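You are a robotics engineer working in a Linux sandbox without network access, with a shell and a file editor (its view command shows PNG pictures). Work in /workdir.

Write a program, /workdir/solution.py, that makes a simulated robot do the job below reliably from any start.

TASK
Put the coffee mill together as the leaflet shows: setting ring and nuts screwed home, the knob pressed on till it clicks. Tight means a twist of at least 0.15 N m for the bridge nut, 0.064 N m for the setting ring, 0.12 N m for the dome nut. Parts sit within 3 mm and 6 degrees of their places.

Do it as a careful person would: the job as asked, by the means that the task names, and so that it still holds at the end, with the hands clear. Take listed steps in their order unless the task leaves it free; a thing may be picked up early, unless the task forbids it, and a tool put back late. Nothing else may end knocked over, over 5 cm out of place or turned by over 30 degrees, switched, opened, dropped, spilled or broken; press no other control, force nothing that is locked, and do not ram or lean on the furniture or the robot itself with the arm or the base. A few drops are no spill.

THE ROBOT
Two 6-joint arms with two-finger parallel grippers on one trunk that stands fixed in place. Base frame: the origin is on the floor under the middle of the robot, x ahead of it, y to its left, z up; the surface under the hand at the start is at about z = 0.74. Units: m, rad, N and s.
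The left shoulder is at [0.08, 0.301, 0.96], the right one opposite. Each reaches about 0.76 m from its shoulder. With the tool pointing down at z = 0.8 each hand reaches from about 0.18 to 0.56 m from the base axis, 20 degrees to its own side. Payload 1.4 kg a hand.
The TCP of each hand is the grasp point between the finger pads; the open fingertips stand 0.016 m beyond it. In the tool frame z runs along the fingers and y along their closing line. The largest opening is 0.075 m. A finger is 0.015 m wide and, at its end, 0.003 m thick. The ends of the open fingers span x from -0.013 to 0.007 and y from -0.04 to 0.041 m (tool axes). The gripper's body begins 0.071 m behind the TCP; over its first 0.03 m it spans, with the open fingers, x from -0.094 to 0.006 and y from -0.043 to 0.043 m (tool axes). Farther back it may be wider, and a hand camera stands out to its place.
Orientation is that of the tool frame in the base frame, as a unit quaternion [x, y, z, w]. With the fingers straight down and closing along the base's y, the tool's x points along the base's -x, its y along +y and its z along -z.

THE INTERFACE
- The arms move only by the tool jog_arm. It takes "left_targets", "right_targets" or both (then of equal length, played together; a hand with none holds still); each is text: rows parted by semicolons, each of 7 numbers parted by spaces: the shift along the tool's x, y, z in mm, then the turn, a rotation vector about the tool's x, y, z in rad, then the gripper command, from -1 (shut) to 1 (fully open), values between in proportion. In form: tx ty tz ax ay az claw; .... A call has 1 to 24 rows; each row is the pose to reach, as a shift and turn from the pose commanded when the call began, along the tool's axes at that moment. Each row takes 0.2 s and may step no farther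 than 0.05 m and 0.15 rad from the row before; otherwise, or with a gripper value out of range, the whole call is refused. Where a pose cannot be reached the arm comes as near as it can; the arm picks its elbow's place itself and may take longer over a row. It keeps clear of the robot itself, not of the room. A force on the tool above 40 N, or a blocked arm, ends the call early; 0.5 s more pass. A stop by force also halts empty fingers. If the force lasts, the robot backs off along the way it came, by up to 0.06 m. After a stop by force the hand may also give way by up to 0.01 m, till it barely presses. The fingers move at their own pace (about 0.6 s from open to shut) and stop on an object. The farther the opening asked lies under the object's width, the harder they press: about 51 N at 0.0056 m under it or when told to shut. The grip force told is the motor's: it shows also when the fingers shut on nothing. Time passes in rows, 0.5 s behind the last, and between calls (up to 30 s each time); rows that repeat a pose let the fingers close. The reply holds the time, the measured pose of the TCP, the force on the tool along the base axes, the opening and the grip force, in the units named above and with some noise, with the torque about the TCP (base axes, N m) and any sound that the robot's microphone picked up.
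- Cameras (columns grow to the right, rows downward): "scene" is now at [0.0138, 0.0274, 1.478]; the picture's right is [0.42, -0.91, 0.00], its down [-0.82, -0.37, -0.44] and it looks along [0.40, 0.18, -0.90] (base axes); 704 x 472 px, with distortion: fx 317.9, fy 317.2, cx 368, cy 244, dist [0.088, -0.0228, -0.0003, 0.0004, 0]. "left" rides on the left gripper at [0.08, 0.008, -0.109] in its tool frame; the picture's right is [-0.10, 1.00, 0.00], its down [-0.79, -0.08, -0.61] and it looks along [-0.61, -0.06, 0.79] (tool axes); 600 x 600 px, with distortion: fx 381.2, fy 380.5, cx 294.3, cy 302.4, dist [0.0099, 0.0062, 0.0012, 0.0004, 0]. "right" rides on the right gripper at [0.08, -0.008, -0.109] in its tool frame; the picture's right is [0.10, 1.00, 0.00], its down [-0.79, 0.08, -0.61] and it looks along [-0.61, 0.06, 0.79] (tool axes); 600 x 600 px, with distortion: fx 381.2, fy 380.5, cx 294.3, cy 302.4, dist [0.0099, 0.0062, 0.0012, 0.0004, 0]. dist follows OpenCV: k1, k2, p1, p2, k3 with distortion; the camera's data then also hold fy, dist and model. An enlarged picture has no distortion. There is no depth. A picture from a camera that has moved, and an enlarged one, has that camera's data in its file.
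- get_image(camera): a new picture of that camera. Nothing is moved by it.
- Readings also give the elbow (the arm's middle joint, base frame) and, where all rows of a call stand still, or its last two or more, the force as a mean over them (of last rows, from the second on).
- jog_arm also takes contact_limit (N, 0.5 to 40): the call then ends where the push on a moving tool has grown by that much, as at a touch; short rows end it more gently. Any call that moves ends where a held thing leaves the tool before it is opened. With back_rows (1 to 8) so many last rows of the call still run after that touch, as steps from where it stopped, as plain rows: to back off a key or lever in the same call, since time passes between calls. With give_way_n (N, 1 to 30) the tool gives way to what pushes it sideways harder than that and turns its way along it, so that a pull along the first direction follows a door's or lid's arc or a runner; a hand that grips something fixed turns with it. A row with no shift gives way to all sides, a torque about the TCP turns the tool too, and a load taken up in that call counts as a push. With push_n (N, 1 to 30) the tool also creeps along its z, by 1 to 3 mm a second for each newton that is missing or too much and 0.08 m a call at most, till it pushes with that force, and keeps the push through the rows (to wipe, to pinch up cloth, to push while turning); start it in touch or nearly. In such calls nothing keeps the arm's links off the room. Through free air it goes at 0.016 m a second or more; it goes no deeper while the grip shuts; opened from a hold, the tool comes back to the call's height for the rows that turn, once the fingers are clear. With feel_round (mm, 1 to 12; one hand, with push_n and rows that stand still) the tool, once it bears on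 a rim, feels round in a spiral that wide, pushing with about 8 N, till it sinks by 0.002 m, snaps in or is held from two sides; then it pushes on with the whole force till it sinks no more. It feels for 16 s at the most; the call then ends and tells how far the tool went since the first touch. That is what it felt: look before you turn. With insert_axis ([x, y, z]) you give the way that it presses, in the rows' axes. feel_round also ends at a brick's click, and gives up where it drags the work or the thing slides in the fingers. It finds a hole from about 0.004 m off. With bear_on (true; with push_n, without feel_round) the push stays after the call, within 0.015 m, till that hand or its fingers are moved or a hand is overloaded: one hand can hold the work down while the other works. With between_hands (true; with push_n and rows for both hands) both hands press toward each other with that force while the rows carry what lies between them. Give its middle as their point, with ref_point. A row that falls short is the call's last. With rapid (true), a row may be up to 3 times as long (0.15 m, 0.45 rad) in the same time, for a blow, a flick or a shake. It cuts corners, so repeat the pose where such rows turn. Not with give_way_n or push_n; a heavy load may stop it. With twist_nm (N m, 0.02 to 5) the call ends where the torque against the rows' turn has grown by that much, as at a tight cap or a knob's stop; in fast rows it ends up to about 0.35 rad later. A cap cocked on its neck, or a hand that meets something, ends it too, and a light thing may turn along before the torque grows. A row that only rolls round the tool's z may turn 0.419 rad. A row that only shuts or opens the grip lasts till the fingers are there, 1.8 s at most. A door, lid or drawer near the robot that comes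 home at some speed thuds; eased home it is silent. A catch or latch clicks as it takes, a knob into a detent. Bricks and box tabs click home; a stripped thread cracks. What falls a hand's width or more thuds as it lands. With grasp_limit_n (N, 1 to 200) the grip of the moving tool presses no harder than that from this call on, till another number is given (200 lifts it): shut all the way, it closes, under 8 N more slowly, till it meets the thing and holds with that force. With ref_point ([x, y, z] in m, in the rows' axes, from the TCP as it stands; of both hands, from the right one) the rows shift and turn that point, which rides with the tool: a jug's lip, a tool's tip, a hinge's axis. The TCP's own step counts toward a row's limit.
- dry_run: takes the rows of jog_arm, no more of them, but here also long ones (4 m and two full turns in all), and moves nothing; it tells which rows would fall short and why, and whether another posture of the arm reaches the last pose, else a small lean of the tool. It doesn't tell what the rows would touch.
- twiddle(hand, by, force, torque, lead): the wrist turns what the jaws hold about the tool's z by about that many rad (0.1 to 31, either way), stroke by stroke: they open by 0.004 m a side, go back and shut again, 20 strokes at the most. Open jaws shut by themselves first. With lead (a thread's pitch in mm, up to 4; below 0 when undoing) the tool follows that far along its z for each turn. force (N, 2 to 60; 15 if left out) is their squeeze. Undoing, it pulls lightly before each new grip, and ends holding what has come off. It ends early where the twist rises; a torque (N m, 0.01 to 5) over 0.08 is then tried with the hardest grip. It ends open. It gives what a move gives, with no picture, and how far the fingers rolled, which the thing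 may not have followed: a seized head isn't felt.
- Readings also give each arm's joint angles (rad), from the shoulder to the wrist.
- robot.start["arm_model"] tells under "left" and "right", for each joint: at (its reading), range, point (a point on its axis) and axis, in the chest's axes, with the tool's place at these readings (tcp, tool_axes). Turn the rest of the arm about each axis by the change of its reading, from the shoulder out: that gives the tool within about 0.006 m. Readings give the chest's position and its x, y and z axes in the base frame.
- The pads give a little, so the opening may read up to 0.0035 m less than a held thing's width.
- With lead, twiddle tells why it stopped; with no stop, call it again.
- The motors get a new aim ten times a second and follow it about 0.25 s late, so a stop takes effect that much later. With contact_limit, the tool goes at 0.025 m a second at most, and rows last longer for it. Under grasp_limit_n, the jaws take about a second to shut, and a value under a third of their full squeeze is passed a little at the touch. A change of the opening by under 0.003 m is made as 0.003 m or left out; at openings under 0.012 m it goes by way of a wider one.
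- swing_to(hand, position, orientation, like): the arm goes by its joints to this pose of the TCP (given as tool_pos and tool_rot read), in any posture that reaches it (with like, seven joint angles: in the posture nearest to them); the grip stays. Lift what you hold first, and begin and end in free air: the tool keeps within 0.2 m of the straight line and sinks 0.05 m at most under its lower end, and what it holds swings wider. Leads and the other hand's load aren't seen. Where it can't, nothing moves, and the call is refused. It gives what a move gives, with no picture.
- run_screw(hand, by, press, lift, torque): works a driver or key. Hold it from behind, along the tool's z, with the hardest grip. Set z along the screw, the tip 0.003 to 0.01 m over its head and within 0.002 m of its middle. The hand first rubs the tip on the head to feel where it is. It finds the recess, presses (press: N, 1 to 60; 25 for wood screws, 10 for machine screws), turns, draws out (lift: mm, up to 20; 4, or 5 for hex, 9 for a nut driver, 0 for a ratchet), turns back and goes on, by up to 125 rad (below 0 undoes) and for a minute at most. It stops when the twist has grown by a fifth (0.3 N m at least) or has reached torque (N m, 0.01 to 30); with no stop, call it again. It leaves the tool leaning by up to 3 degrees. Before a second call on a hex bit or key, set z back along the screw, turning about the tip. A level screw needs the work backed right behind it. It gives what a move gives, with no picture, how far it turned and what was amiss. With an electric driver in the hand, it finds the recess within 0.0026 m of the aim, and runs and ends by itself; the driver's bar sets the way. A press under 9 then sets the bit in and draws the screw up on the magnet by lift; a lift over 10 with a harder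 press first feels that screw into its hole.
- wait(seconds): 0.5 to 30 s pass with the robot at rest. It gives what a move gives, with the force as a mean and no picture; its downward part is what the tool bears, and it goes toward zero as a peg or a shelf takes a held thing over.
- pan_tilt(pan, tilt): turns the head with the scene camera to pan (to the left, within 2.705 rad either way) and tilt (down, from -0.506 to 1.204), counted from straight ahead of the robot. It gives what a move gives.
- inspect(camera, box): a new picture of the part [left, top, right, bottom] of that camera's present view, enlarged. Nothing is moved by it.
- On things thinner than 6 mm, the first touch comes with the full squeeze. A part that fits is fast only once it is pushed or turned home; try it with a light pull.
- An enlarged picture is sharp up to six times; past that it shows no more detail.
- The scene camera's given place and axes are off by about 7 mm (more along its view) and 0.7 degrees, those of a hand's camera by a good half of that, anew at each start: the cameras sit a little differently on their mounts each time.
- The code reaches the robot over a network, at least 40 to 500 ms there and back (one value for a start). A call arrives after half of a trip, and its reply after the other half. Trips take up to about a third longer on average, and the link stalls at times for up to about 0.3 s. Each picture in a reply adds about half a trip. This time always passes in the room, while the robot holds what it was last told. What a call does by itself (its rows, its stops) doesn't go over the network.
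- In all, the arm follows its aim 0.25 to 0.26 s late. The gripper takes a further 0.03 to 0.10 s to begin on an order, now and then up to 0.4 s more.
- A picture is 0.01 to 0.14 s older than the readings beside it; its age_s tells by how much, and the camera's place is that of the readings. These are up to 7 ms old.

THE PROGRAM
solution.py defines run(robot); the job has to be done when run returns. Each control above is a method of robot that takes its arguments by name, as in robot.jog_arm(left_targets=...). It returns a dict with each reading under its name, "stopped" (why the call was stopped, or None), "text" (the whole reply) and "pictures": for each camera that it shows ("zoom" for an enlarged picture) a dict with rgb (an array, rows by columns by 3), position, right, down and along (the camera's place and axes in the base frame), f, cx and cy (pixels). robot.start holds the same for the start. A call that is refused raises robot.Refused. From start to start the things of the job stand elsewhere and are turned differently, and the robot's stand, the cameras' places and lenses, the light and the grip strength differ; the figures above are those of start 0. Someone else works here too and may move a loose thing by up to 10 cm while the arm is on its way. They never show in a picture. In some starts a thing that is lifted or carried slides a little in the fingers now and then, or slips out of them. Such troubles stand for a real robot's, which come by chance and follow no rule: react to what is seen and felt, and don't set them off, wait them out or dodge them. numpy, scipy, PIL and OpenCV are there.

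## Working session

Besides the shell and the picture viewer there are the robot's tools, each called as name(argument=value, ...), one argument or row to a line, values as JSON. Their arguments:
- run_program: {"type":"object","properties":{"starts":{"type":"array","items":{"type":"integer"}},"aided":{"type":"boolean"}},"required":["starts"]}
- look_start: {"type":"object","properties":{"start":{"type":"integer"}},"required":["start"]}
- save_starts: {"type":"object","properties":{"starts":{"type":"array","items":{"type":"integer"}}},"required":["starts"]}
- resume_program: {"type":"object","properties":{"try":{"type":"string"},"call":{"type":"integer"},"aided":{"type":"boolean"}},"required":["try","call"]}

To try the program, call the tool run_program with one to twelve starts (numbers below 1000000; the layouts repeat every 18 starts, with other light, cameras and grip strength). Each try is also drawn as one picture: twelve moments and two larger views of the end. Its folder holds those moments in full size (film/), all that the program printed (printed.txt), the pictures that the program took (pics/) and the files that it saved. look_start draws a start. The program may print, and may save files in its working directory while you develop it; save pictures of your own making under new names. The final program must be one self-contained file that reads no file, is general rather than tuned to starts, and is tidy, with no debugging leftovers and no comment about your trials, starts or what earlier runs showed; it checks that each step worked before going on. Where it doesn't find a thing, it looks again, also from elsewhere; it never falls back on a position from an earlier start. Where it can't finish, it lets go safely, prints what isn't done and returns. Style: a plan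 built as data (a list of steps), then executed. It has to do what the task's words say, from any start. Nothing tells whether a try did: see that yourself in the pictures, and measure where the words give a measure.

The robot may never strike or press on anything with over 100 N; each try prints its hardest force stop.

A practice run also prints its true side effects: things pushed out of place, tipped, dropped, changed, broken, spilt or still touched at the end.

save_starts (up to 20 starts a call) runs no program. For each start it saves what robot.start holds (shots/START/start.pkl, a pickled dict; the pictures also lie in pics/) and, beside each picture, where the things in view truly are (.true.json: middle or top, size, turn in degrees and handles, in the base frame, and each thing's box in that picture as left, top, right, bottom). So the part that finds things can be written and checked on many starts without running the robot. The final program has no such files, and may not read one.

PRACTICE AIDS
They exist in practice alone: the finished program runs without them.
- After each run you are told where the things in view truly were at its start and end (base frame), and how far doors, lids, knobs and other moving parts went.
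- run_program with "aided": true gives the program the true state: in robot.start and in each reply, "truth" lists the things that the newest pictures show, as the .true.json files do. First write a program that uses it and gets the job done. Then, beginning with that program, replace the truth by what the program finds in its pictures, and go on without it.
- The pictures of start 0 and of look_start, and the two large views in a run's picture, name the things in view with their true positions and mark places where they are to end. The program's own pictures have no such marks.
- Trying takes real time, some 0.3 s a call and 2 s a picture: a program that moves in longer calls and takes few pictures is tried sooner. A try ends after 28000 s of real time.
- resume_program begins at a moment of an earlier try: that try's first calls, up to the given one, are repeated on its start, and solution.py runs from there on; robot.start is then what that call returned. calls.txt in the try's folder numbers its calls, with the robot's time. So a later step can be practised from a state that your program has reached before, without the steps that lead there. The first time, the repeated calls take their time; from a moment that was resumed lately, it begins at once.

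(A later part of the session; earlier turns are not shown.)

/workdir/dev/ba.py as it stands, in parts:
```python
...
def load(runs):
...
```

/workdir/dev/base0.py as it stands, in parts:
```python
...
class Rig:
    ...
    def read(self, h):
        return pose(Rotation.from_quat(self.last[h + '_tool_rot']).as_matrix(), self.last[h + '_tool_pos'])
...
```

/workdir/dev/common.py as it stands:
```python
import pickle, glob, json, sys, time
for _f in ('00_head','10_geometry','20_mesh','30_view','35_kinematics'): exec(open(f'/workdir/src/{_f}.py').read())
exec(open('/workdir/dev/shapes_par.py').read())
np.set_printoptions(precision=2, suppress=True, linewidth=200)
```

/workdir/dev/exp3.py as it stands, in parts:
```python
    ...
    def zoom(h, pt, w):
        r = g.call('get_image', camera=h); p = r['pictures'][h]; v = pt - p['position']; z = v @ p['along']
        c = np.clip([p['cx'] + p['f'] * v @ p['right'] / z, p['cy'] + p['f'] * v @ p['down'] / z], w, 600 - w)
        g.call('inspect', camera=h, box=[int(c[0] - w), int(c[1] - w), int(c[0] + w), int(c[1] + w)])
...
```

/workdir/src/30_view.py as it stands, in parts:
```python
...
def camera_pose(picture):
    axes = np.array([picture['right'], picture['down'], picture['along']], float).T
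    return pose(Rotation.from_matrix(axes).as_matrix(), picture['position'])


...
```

View /tmp/m.png

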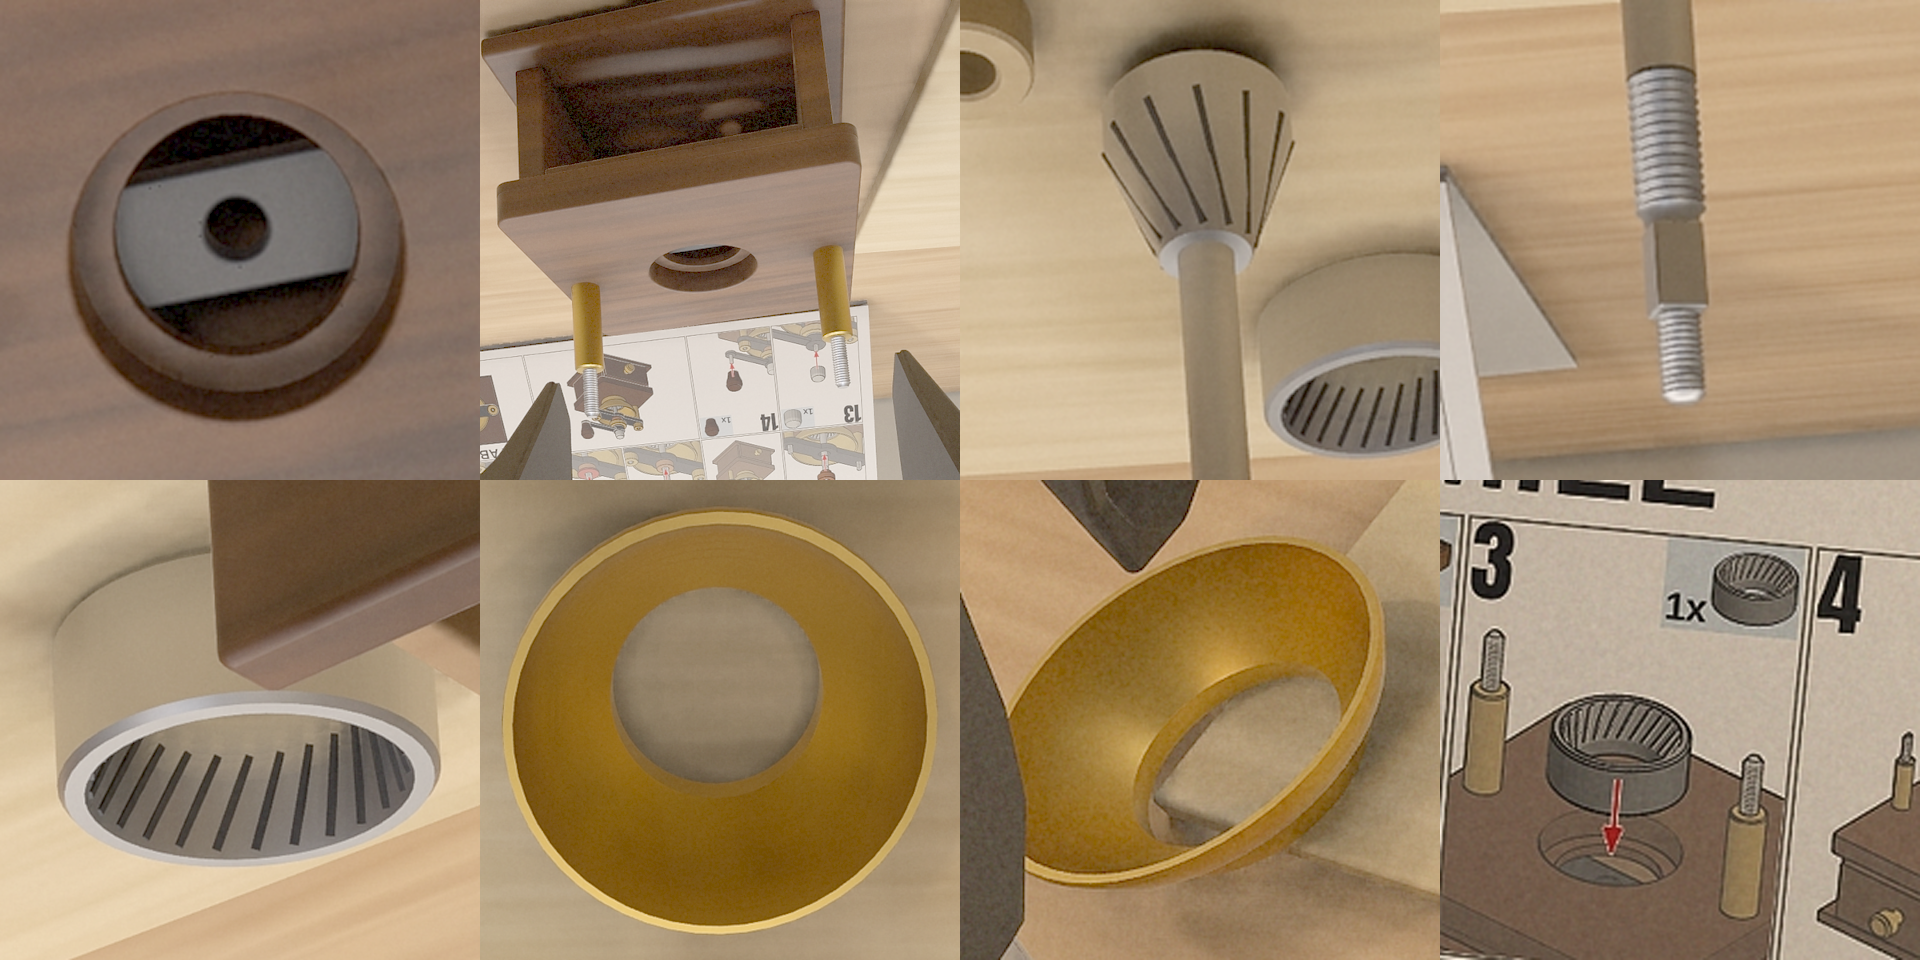

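View /tmp/m2.png

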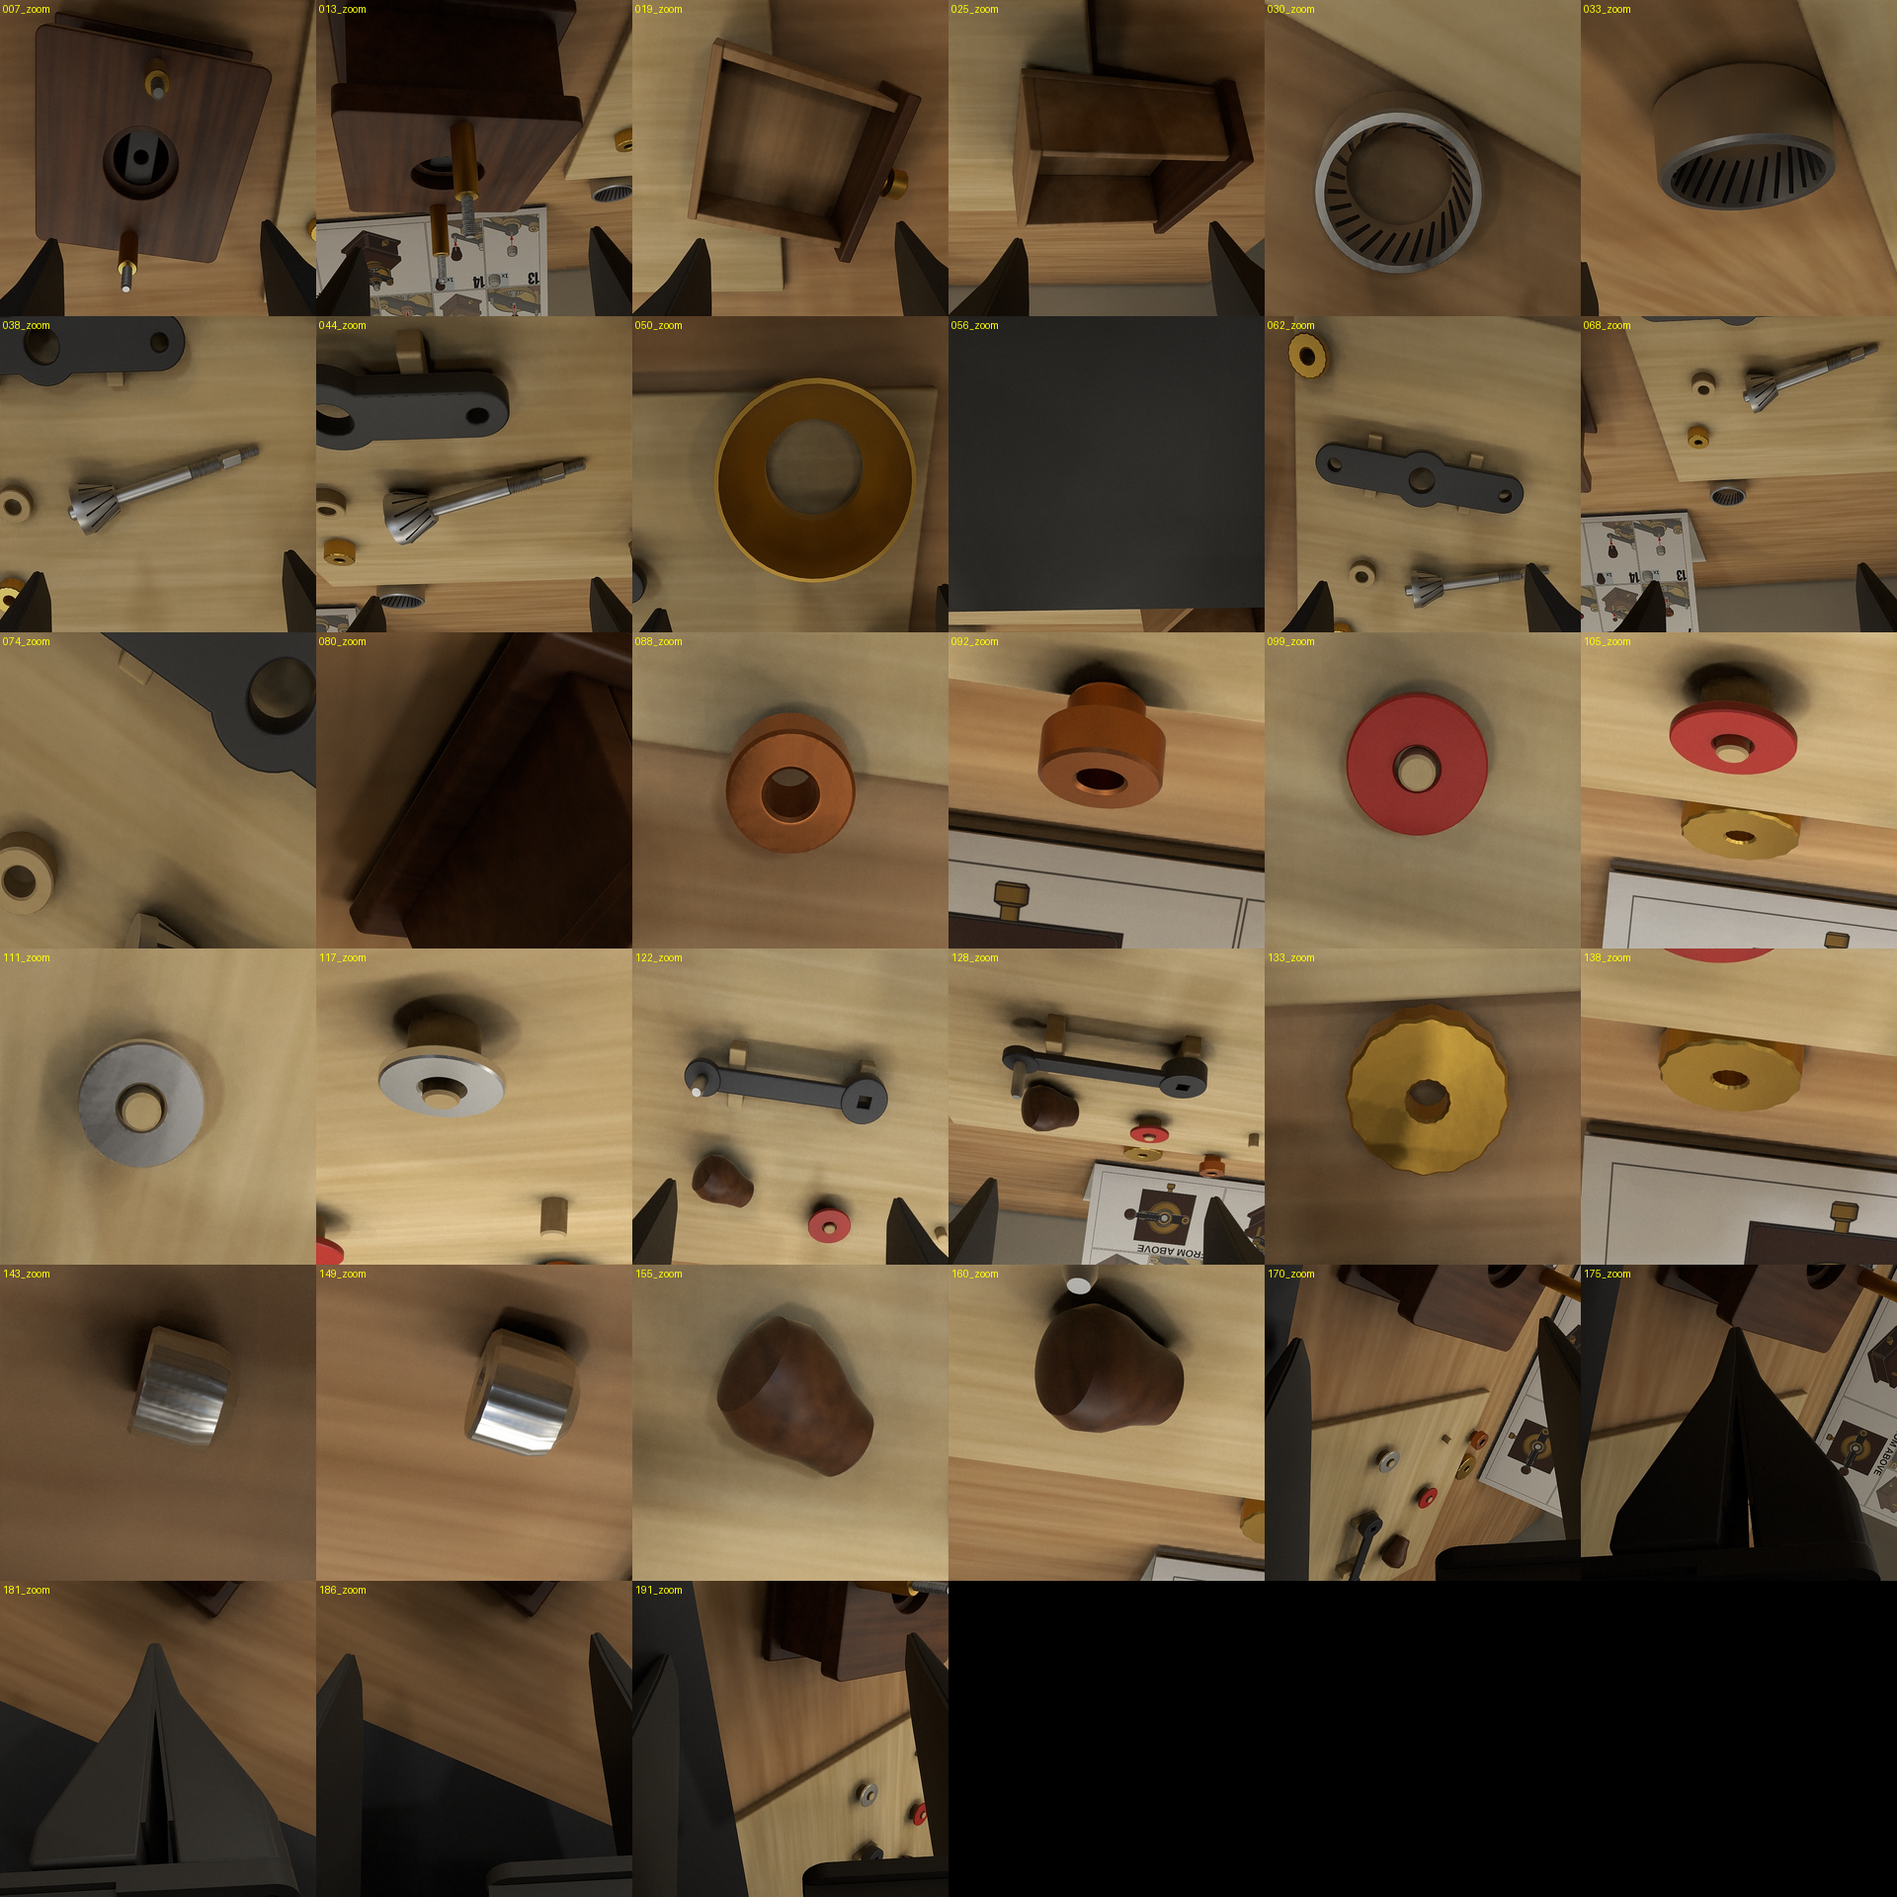

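```bash
cd /workdir && python3 - <<'E'
import cv2,numpy as np
def g(f,gm=.6,s=1.0):
    im=cv2.imread(f); im=(255*(im/255)**gm).astype(np.uint8); o=np.zeros((600,704,3),np.uint8); o[:im.shape[0],:im.shape[1]]=im; return o
p='runs/009_start3/pics/'
import glob; z=sorted(glob.glob(p+'*zoom.png')); print(z)
r=sorted(glob.glob(p+'*right.png')); print(r)
ims=[g('shots/8/pics/000_scene.png'),g(r[1]),g(r[3]),g('shots/4/pics/000_scene.png'),g(r[4]),g(r[5])]
cv2.imwrite('/tmp/m.png',np.vstack([np.hstack(ims[:3]),np.hstack(ims[3:])]))
E
```

```text
['runs/009_start3/pics/006_zoom.png', 'runs/009_start3/pics/008_zoom.png', 'runs/009_start3/pics/013_zoom.png', 'runs/009_start3/pics/015_zoom.png', 'runs/009_start3/pics/020_zoom.png', 'runs/009_start3/pics/024_zoom.png', 'runs/009_start3/pics/029_zoom.png', 'runs/009_start3/pics/034_zoom.png', 'runs/009_start3/pics/038_zoom.png', 'runs/009_start3/pics/043_zoom.png']
['runs/009_start3/pics/000_right.png', 'runs/009_start3/pics/005_right.png', 'runs/009_start3/pics/012_right.png', 'runs/009_start3/pics/019_right.png', 'runs/009_start3/pics/023_right.png', 'runs/009_start3/pics/028_right.png', 'runs/009_start3/pics/032_right.png', 'runs/009_start3/pics/037_right.png', 'runs/009_start3/pics/042_right.png']
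```

View /tmp/m.png

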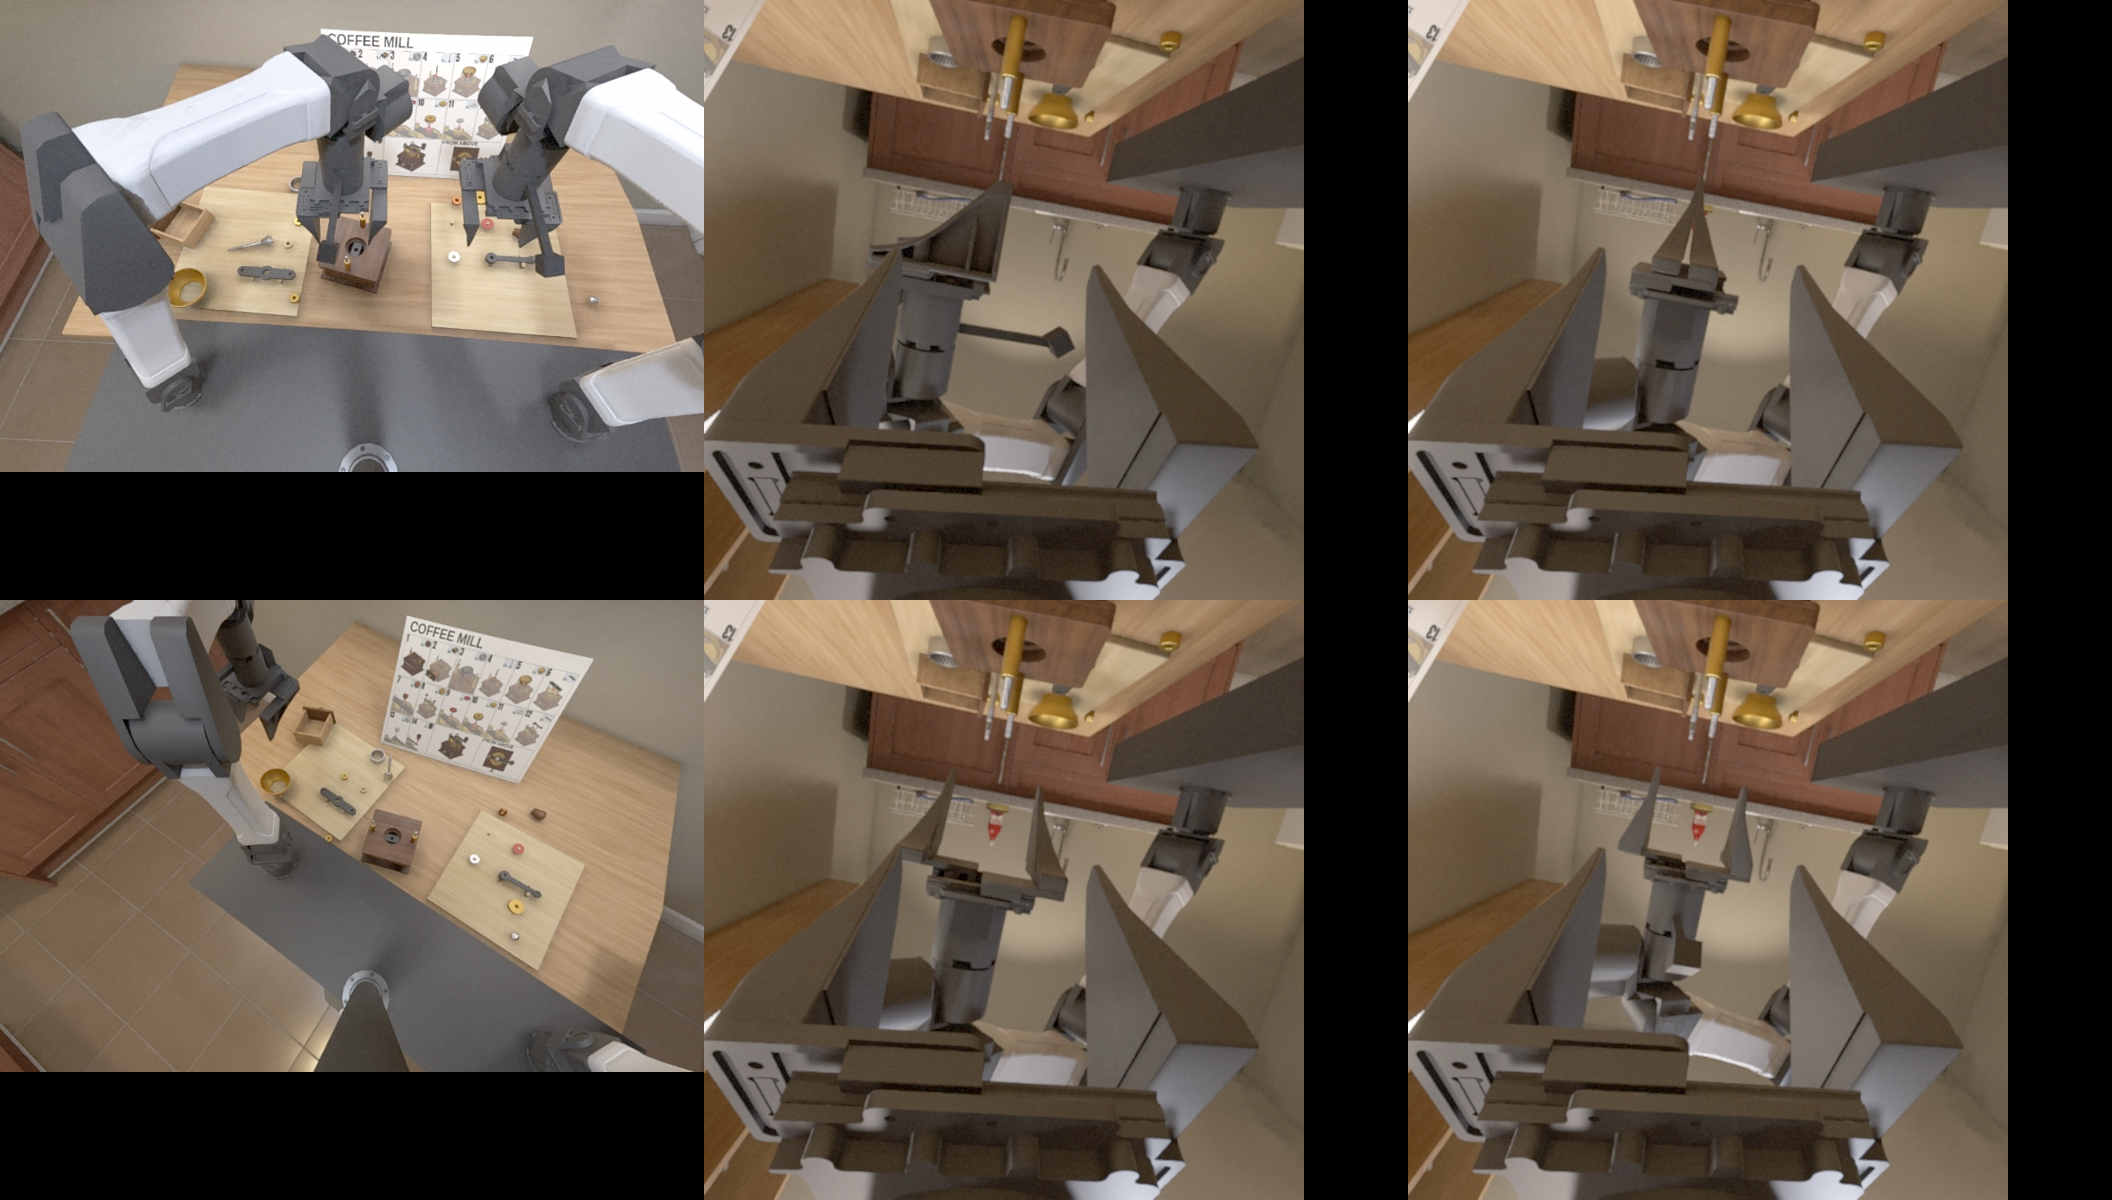

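```bash
cd /workdir && cat > /tmp/k.py <<'E'
exec(open('/workdir/dev/common.py').read())
np.set_printoptions(precision=3)
def rays(pic,px):
    K=np.array([[pic['f'],0,pic['cx']],[0,pic.get('fy',pic['f']),pic['cy']],[0,0,1]])
    u=cv2.undistortPoints(np.array(px,float).reshape(-1,1,2),K,np.array(pic.get('dist',[0]*5),float)).reshape(-1,2)
    T=camera_pose(pic); return T[:3,3],np.c_[u,np.ones(len(u))]@T[:3,:3].T
def at(pic,px,ax,v):
    o,r=rays(pic,px); return o+r*((v-o[ax])/r[:,ax])[:,None]
s8=pickle.load(open('shots/8/start.pkl','rb'))['pictures']['scene'];s4=pickle.load(open('shots/4/start.pkl','rb'))['pictures']['scene']
for z in (.87,.893): print(z,at(s8,[(130,322),(400,341),(560,349),(175,388),(580,412)],2,z),at(s4,[(190,283),(228,237),(500,375)],2,z))
d=pickle.load(open('runs/009_start3/log.pkl','rb'))
P=[e['reply']['pictures']['right'] for e in d['log'] if e['name']=='get_image' and e['args']['camera']=='right']
print(at(P[0],[(404,180),(421,145),(599,65),(599,208)],0,.165), at(P[0],[(404,180),(421,145)],1,.48))
print('cube',at(P[0],[(341,343),(358,327),(371,347),(355,358),(300,182),(290,282),(285,290),(168,248),(258,325),(200,300),(255,305),(195,395)],1,.1)-[.36,.1,.925])
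# leaflet
import json
for k in range(18):
    for c in ('scene','left','right'):
        for t in json.load(open(f'shots/{k}/pics/000_{c}.true.json'))['things']:
            if 'leaflet' in t['name']: print(k,t)
print(json.load(open(f'shots/0/pics/000_scene.true.json'))['things'][:3])
E
python3 /tmp/k.py; cat runs/009_start3/printed.txt | head; ls runs/009_start3 runs/009_start3/film
```

```text
0.87 [[ 0.147  0.405  0.87 ]
 [ 0.145 -0.039  0.87 ]
 [ 0.154 -0.293  0.87 ]
 [ 0.053  0.302  0.87 ]
 [ 0.065 -0.305  0.87 ]] [[-0.078  0.416  0.87 ]
 [ 0.038  0.426  0.87 ]
 [ 0.12  -0.178  0.87 ]]
0.893 [[ 0.142  0.39   0.893]
 [ 0.14  -0.037  0.893]
 [ 0.149 -0.281  0.893]
 [ 0.051  0.291  0.893]
 [ 0.064 -0.293  0.893]] [[-0.075  0.401  0.893]
 [ 0.037  0.411  0.893]
 [ 0.115 -0.17   0.893]]
[[ 0.165  0.423  0.89 ]
 [ 0.165  0.364  0.842]
 [ 0.165  0.032  0.833]
 [ 0.165 -0.003  0.924]] [[0.148 0.48  0.886]
 [0.127 0.48  0.824]]
cube [[-0.06  -0.     0.143]
 [-0.075 -0.     0.125]
 [-0.09  -0.     0.145]
 [-0.076 -0.     0.158]
 [-0.007 -0.    -0.005]
 [-0.005 -0.     0.085]
 [-0.001 -0.     0.093]
 [ 0.108 -0.     0.062]
 [ 0.023 -0.     0.13 ]
 [ 0.079 -0.     0.109]
 [ 0.027 -0.     0.11 ]
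 [ 0.082 -0.     0.21 ]]
0 {'name': 'mill leaflet', 'centre': [0.691, 0.221, 0.873], 'size': [0.42, 0.193, 0.265], 'yaw': -88.0, 'tilt': 0, 'foot_top_z': [0.74, 1.005], 'box': [325, 25, 515, 192]}
0 {'name': 'mill leaflet', 'centre': [0.691, 0.221, 0.873], 'size': [0.42, 0.193, 0.265], 'yaw': -88.0, 'tilt': 0, 'foot_top_z': [0.74, 1.005], 'box': [68, 342, 489, 611]}
0 {'name': 'mill leaflet', 'centre': [0.691, 0.221, 0.873], 'size': [0.42, 0.193, 0.265], 'yaw': -88.0, 'tilt': 0, 'foot_top_z': [0.74, 1.005], 'box': [263, 374, 606, 613]}
[{'name': 'mill case', 'centre': [0.363, 0.273, 0.804], 'size': [0.128, 0.128, 0.128], 'yaw': 85.0, 'tilt': 0, 'foot_top_z': [0.74, 0.868], 'box': [299, 188, 369, 260]}, {'name': 'grounds drawer', 'centre': [0.424, 0.607, 0.772], 'size': [0.1, 0.123, 0.044], 'yaw': 177.0, 'tilt': 0, 'foot_top_z': [0.75, 0.794], 'box': [224, 139, 269, 187]}, {'name': 'ring burr', 'centre': [0.523, 0.431, 0.756], 'size': [0.044, 0.044, 0.018], 'yaw': 78.0, 'tilt': 21, 'foot_top_z': [0.739, 0.773], 'box': [305, 156, 315, 170]}]
runs/009_start3:
calls.txt
film
film.png
log.pkl
pics
printed.txt
solution.py

runs/009_start3/film:
00_0s.png
01_11s.png
02_26s.png
03_44s.png
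04_56s.png
05_67s.png
06_77s.png
07_88s.png
08_99s.png
09_118s.png
10_131s.png
11_139s.png
```

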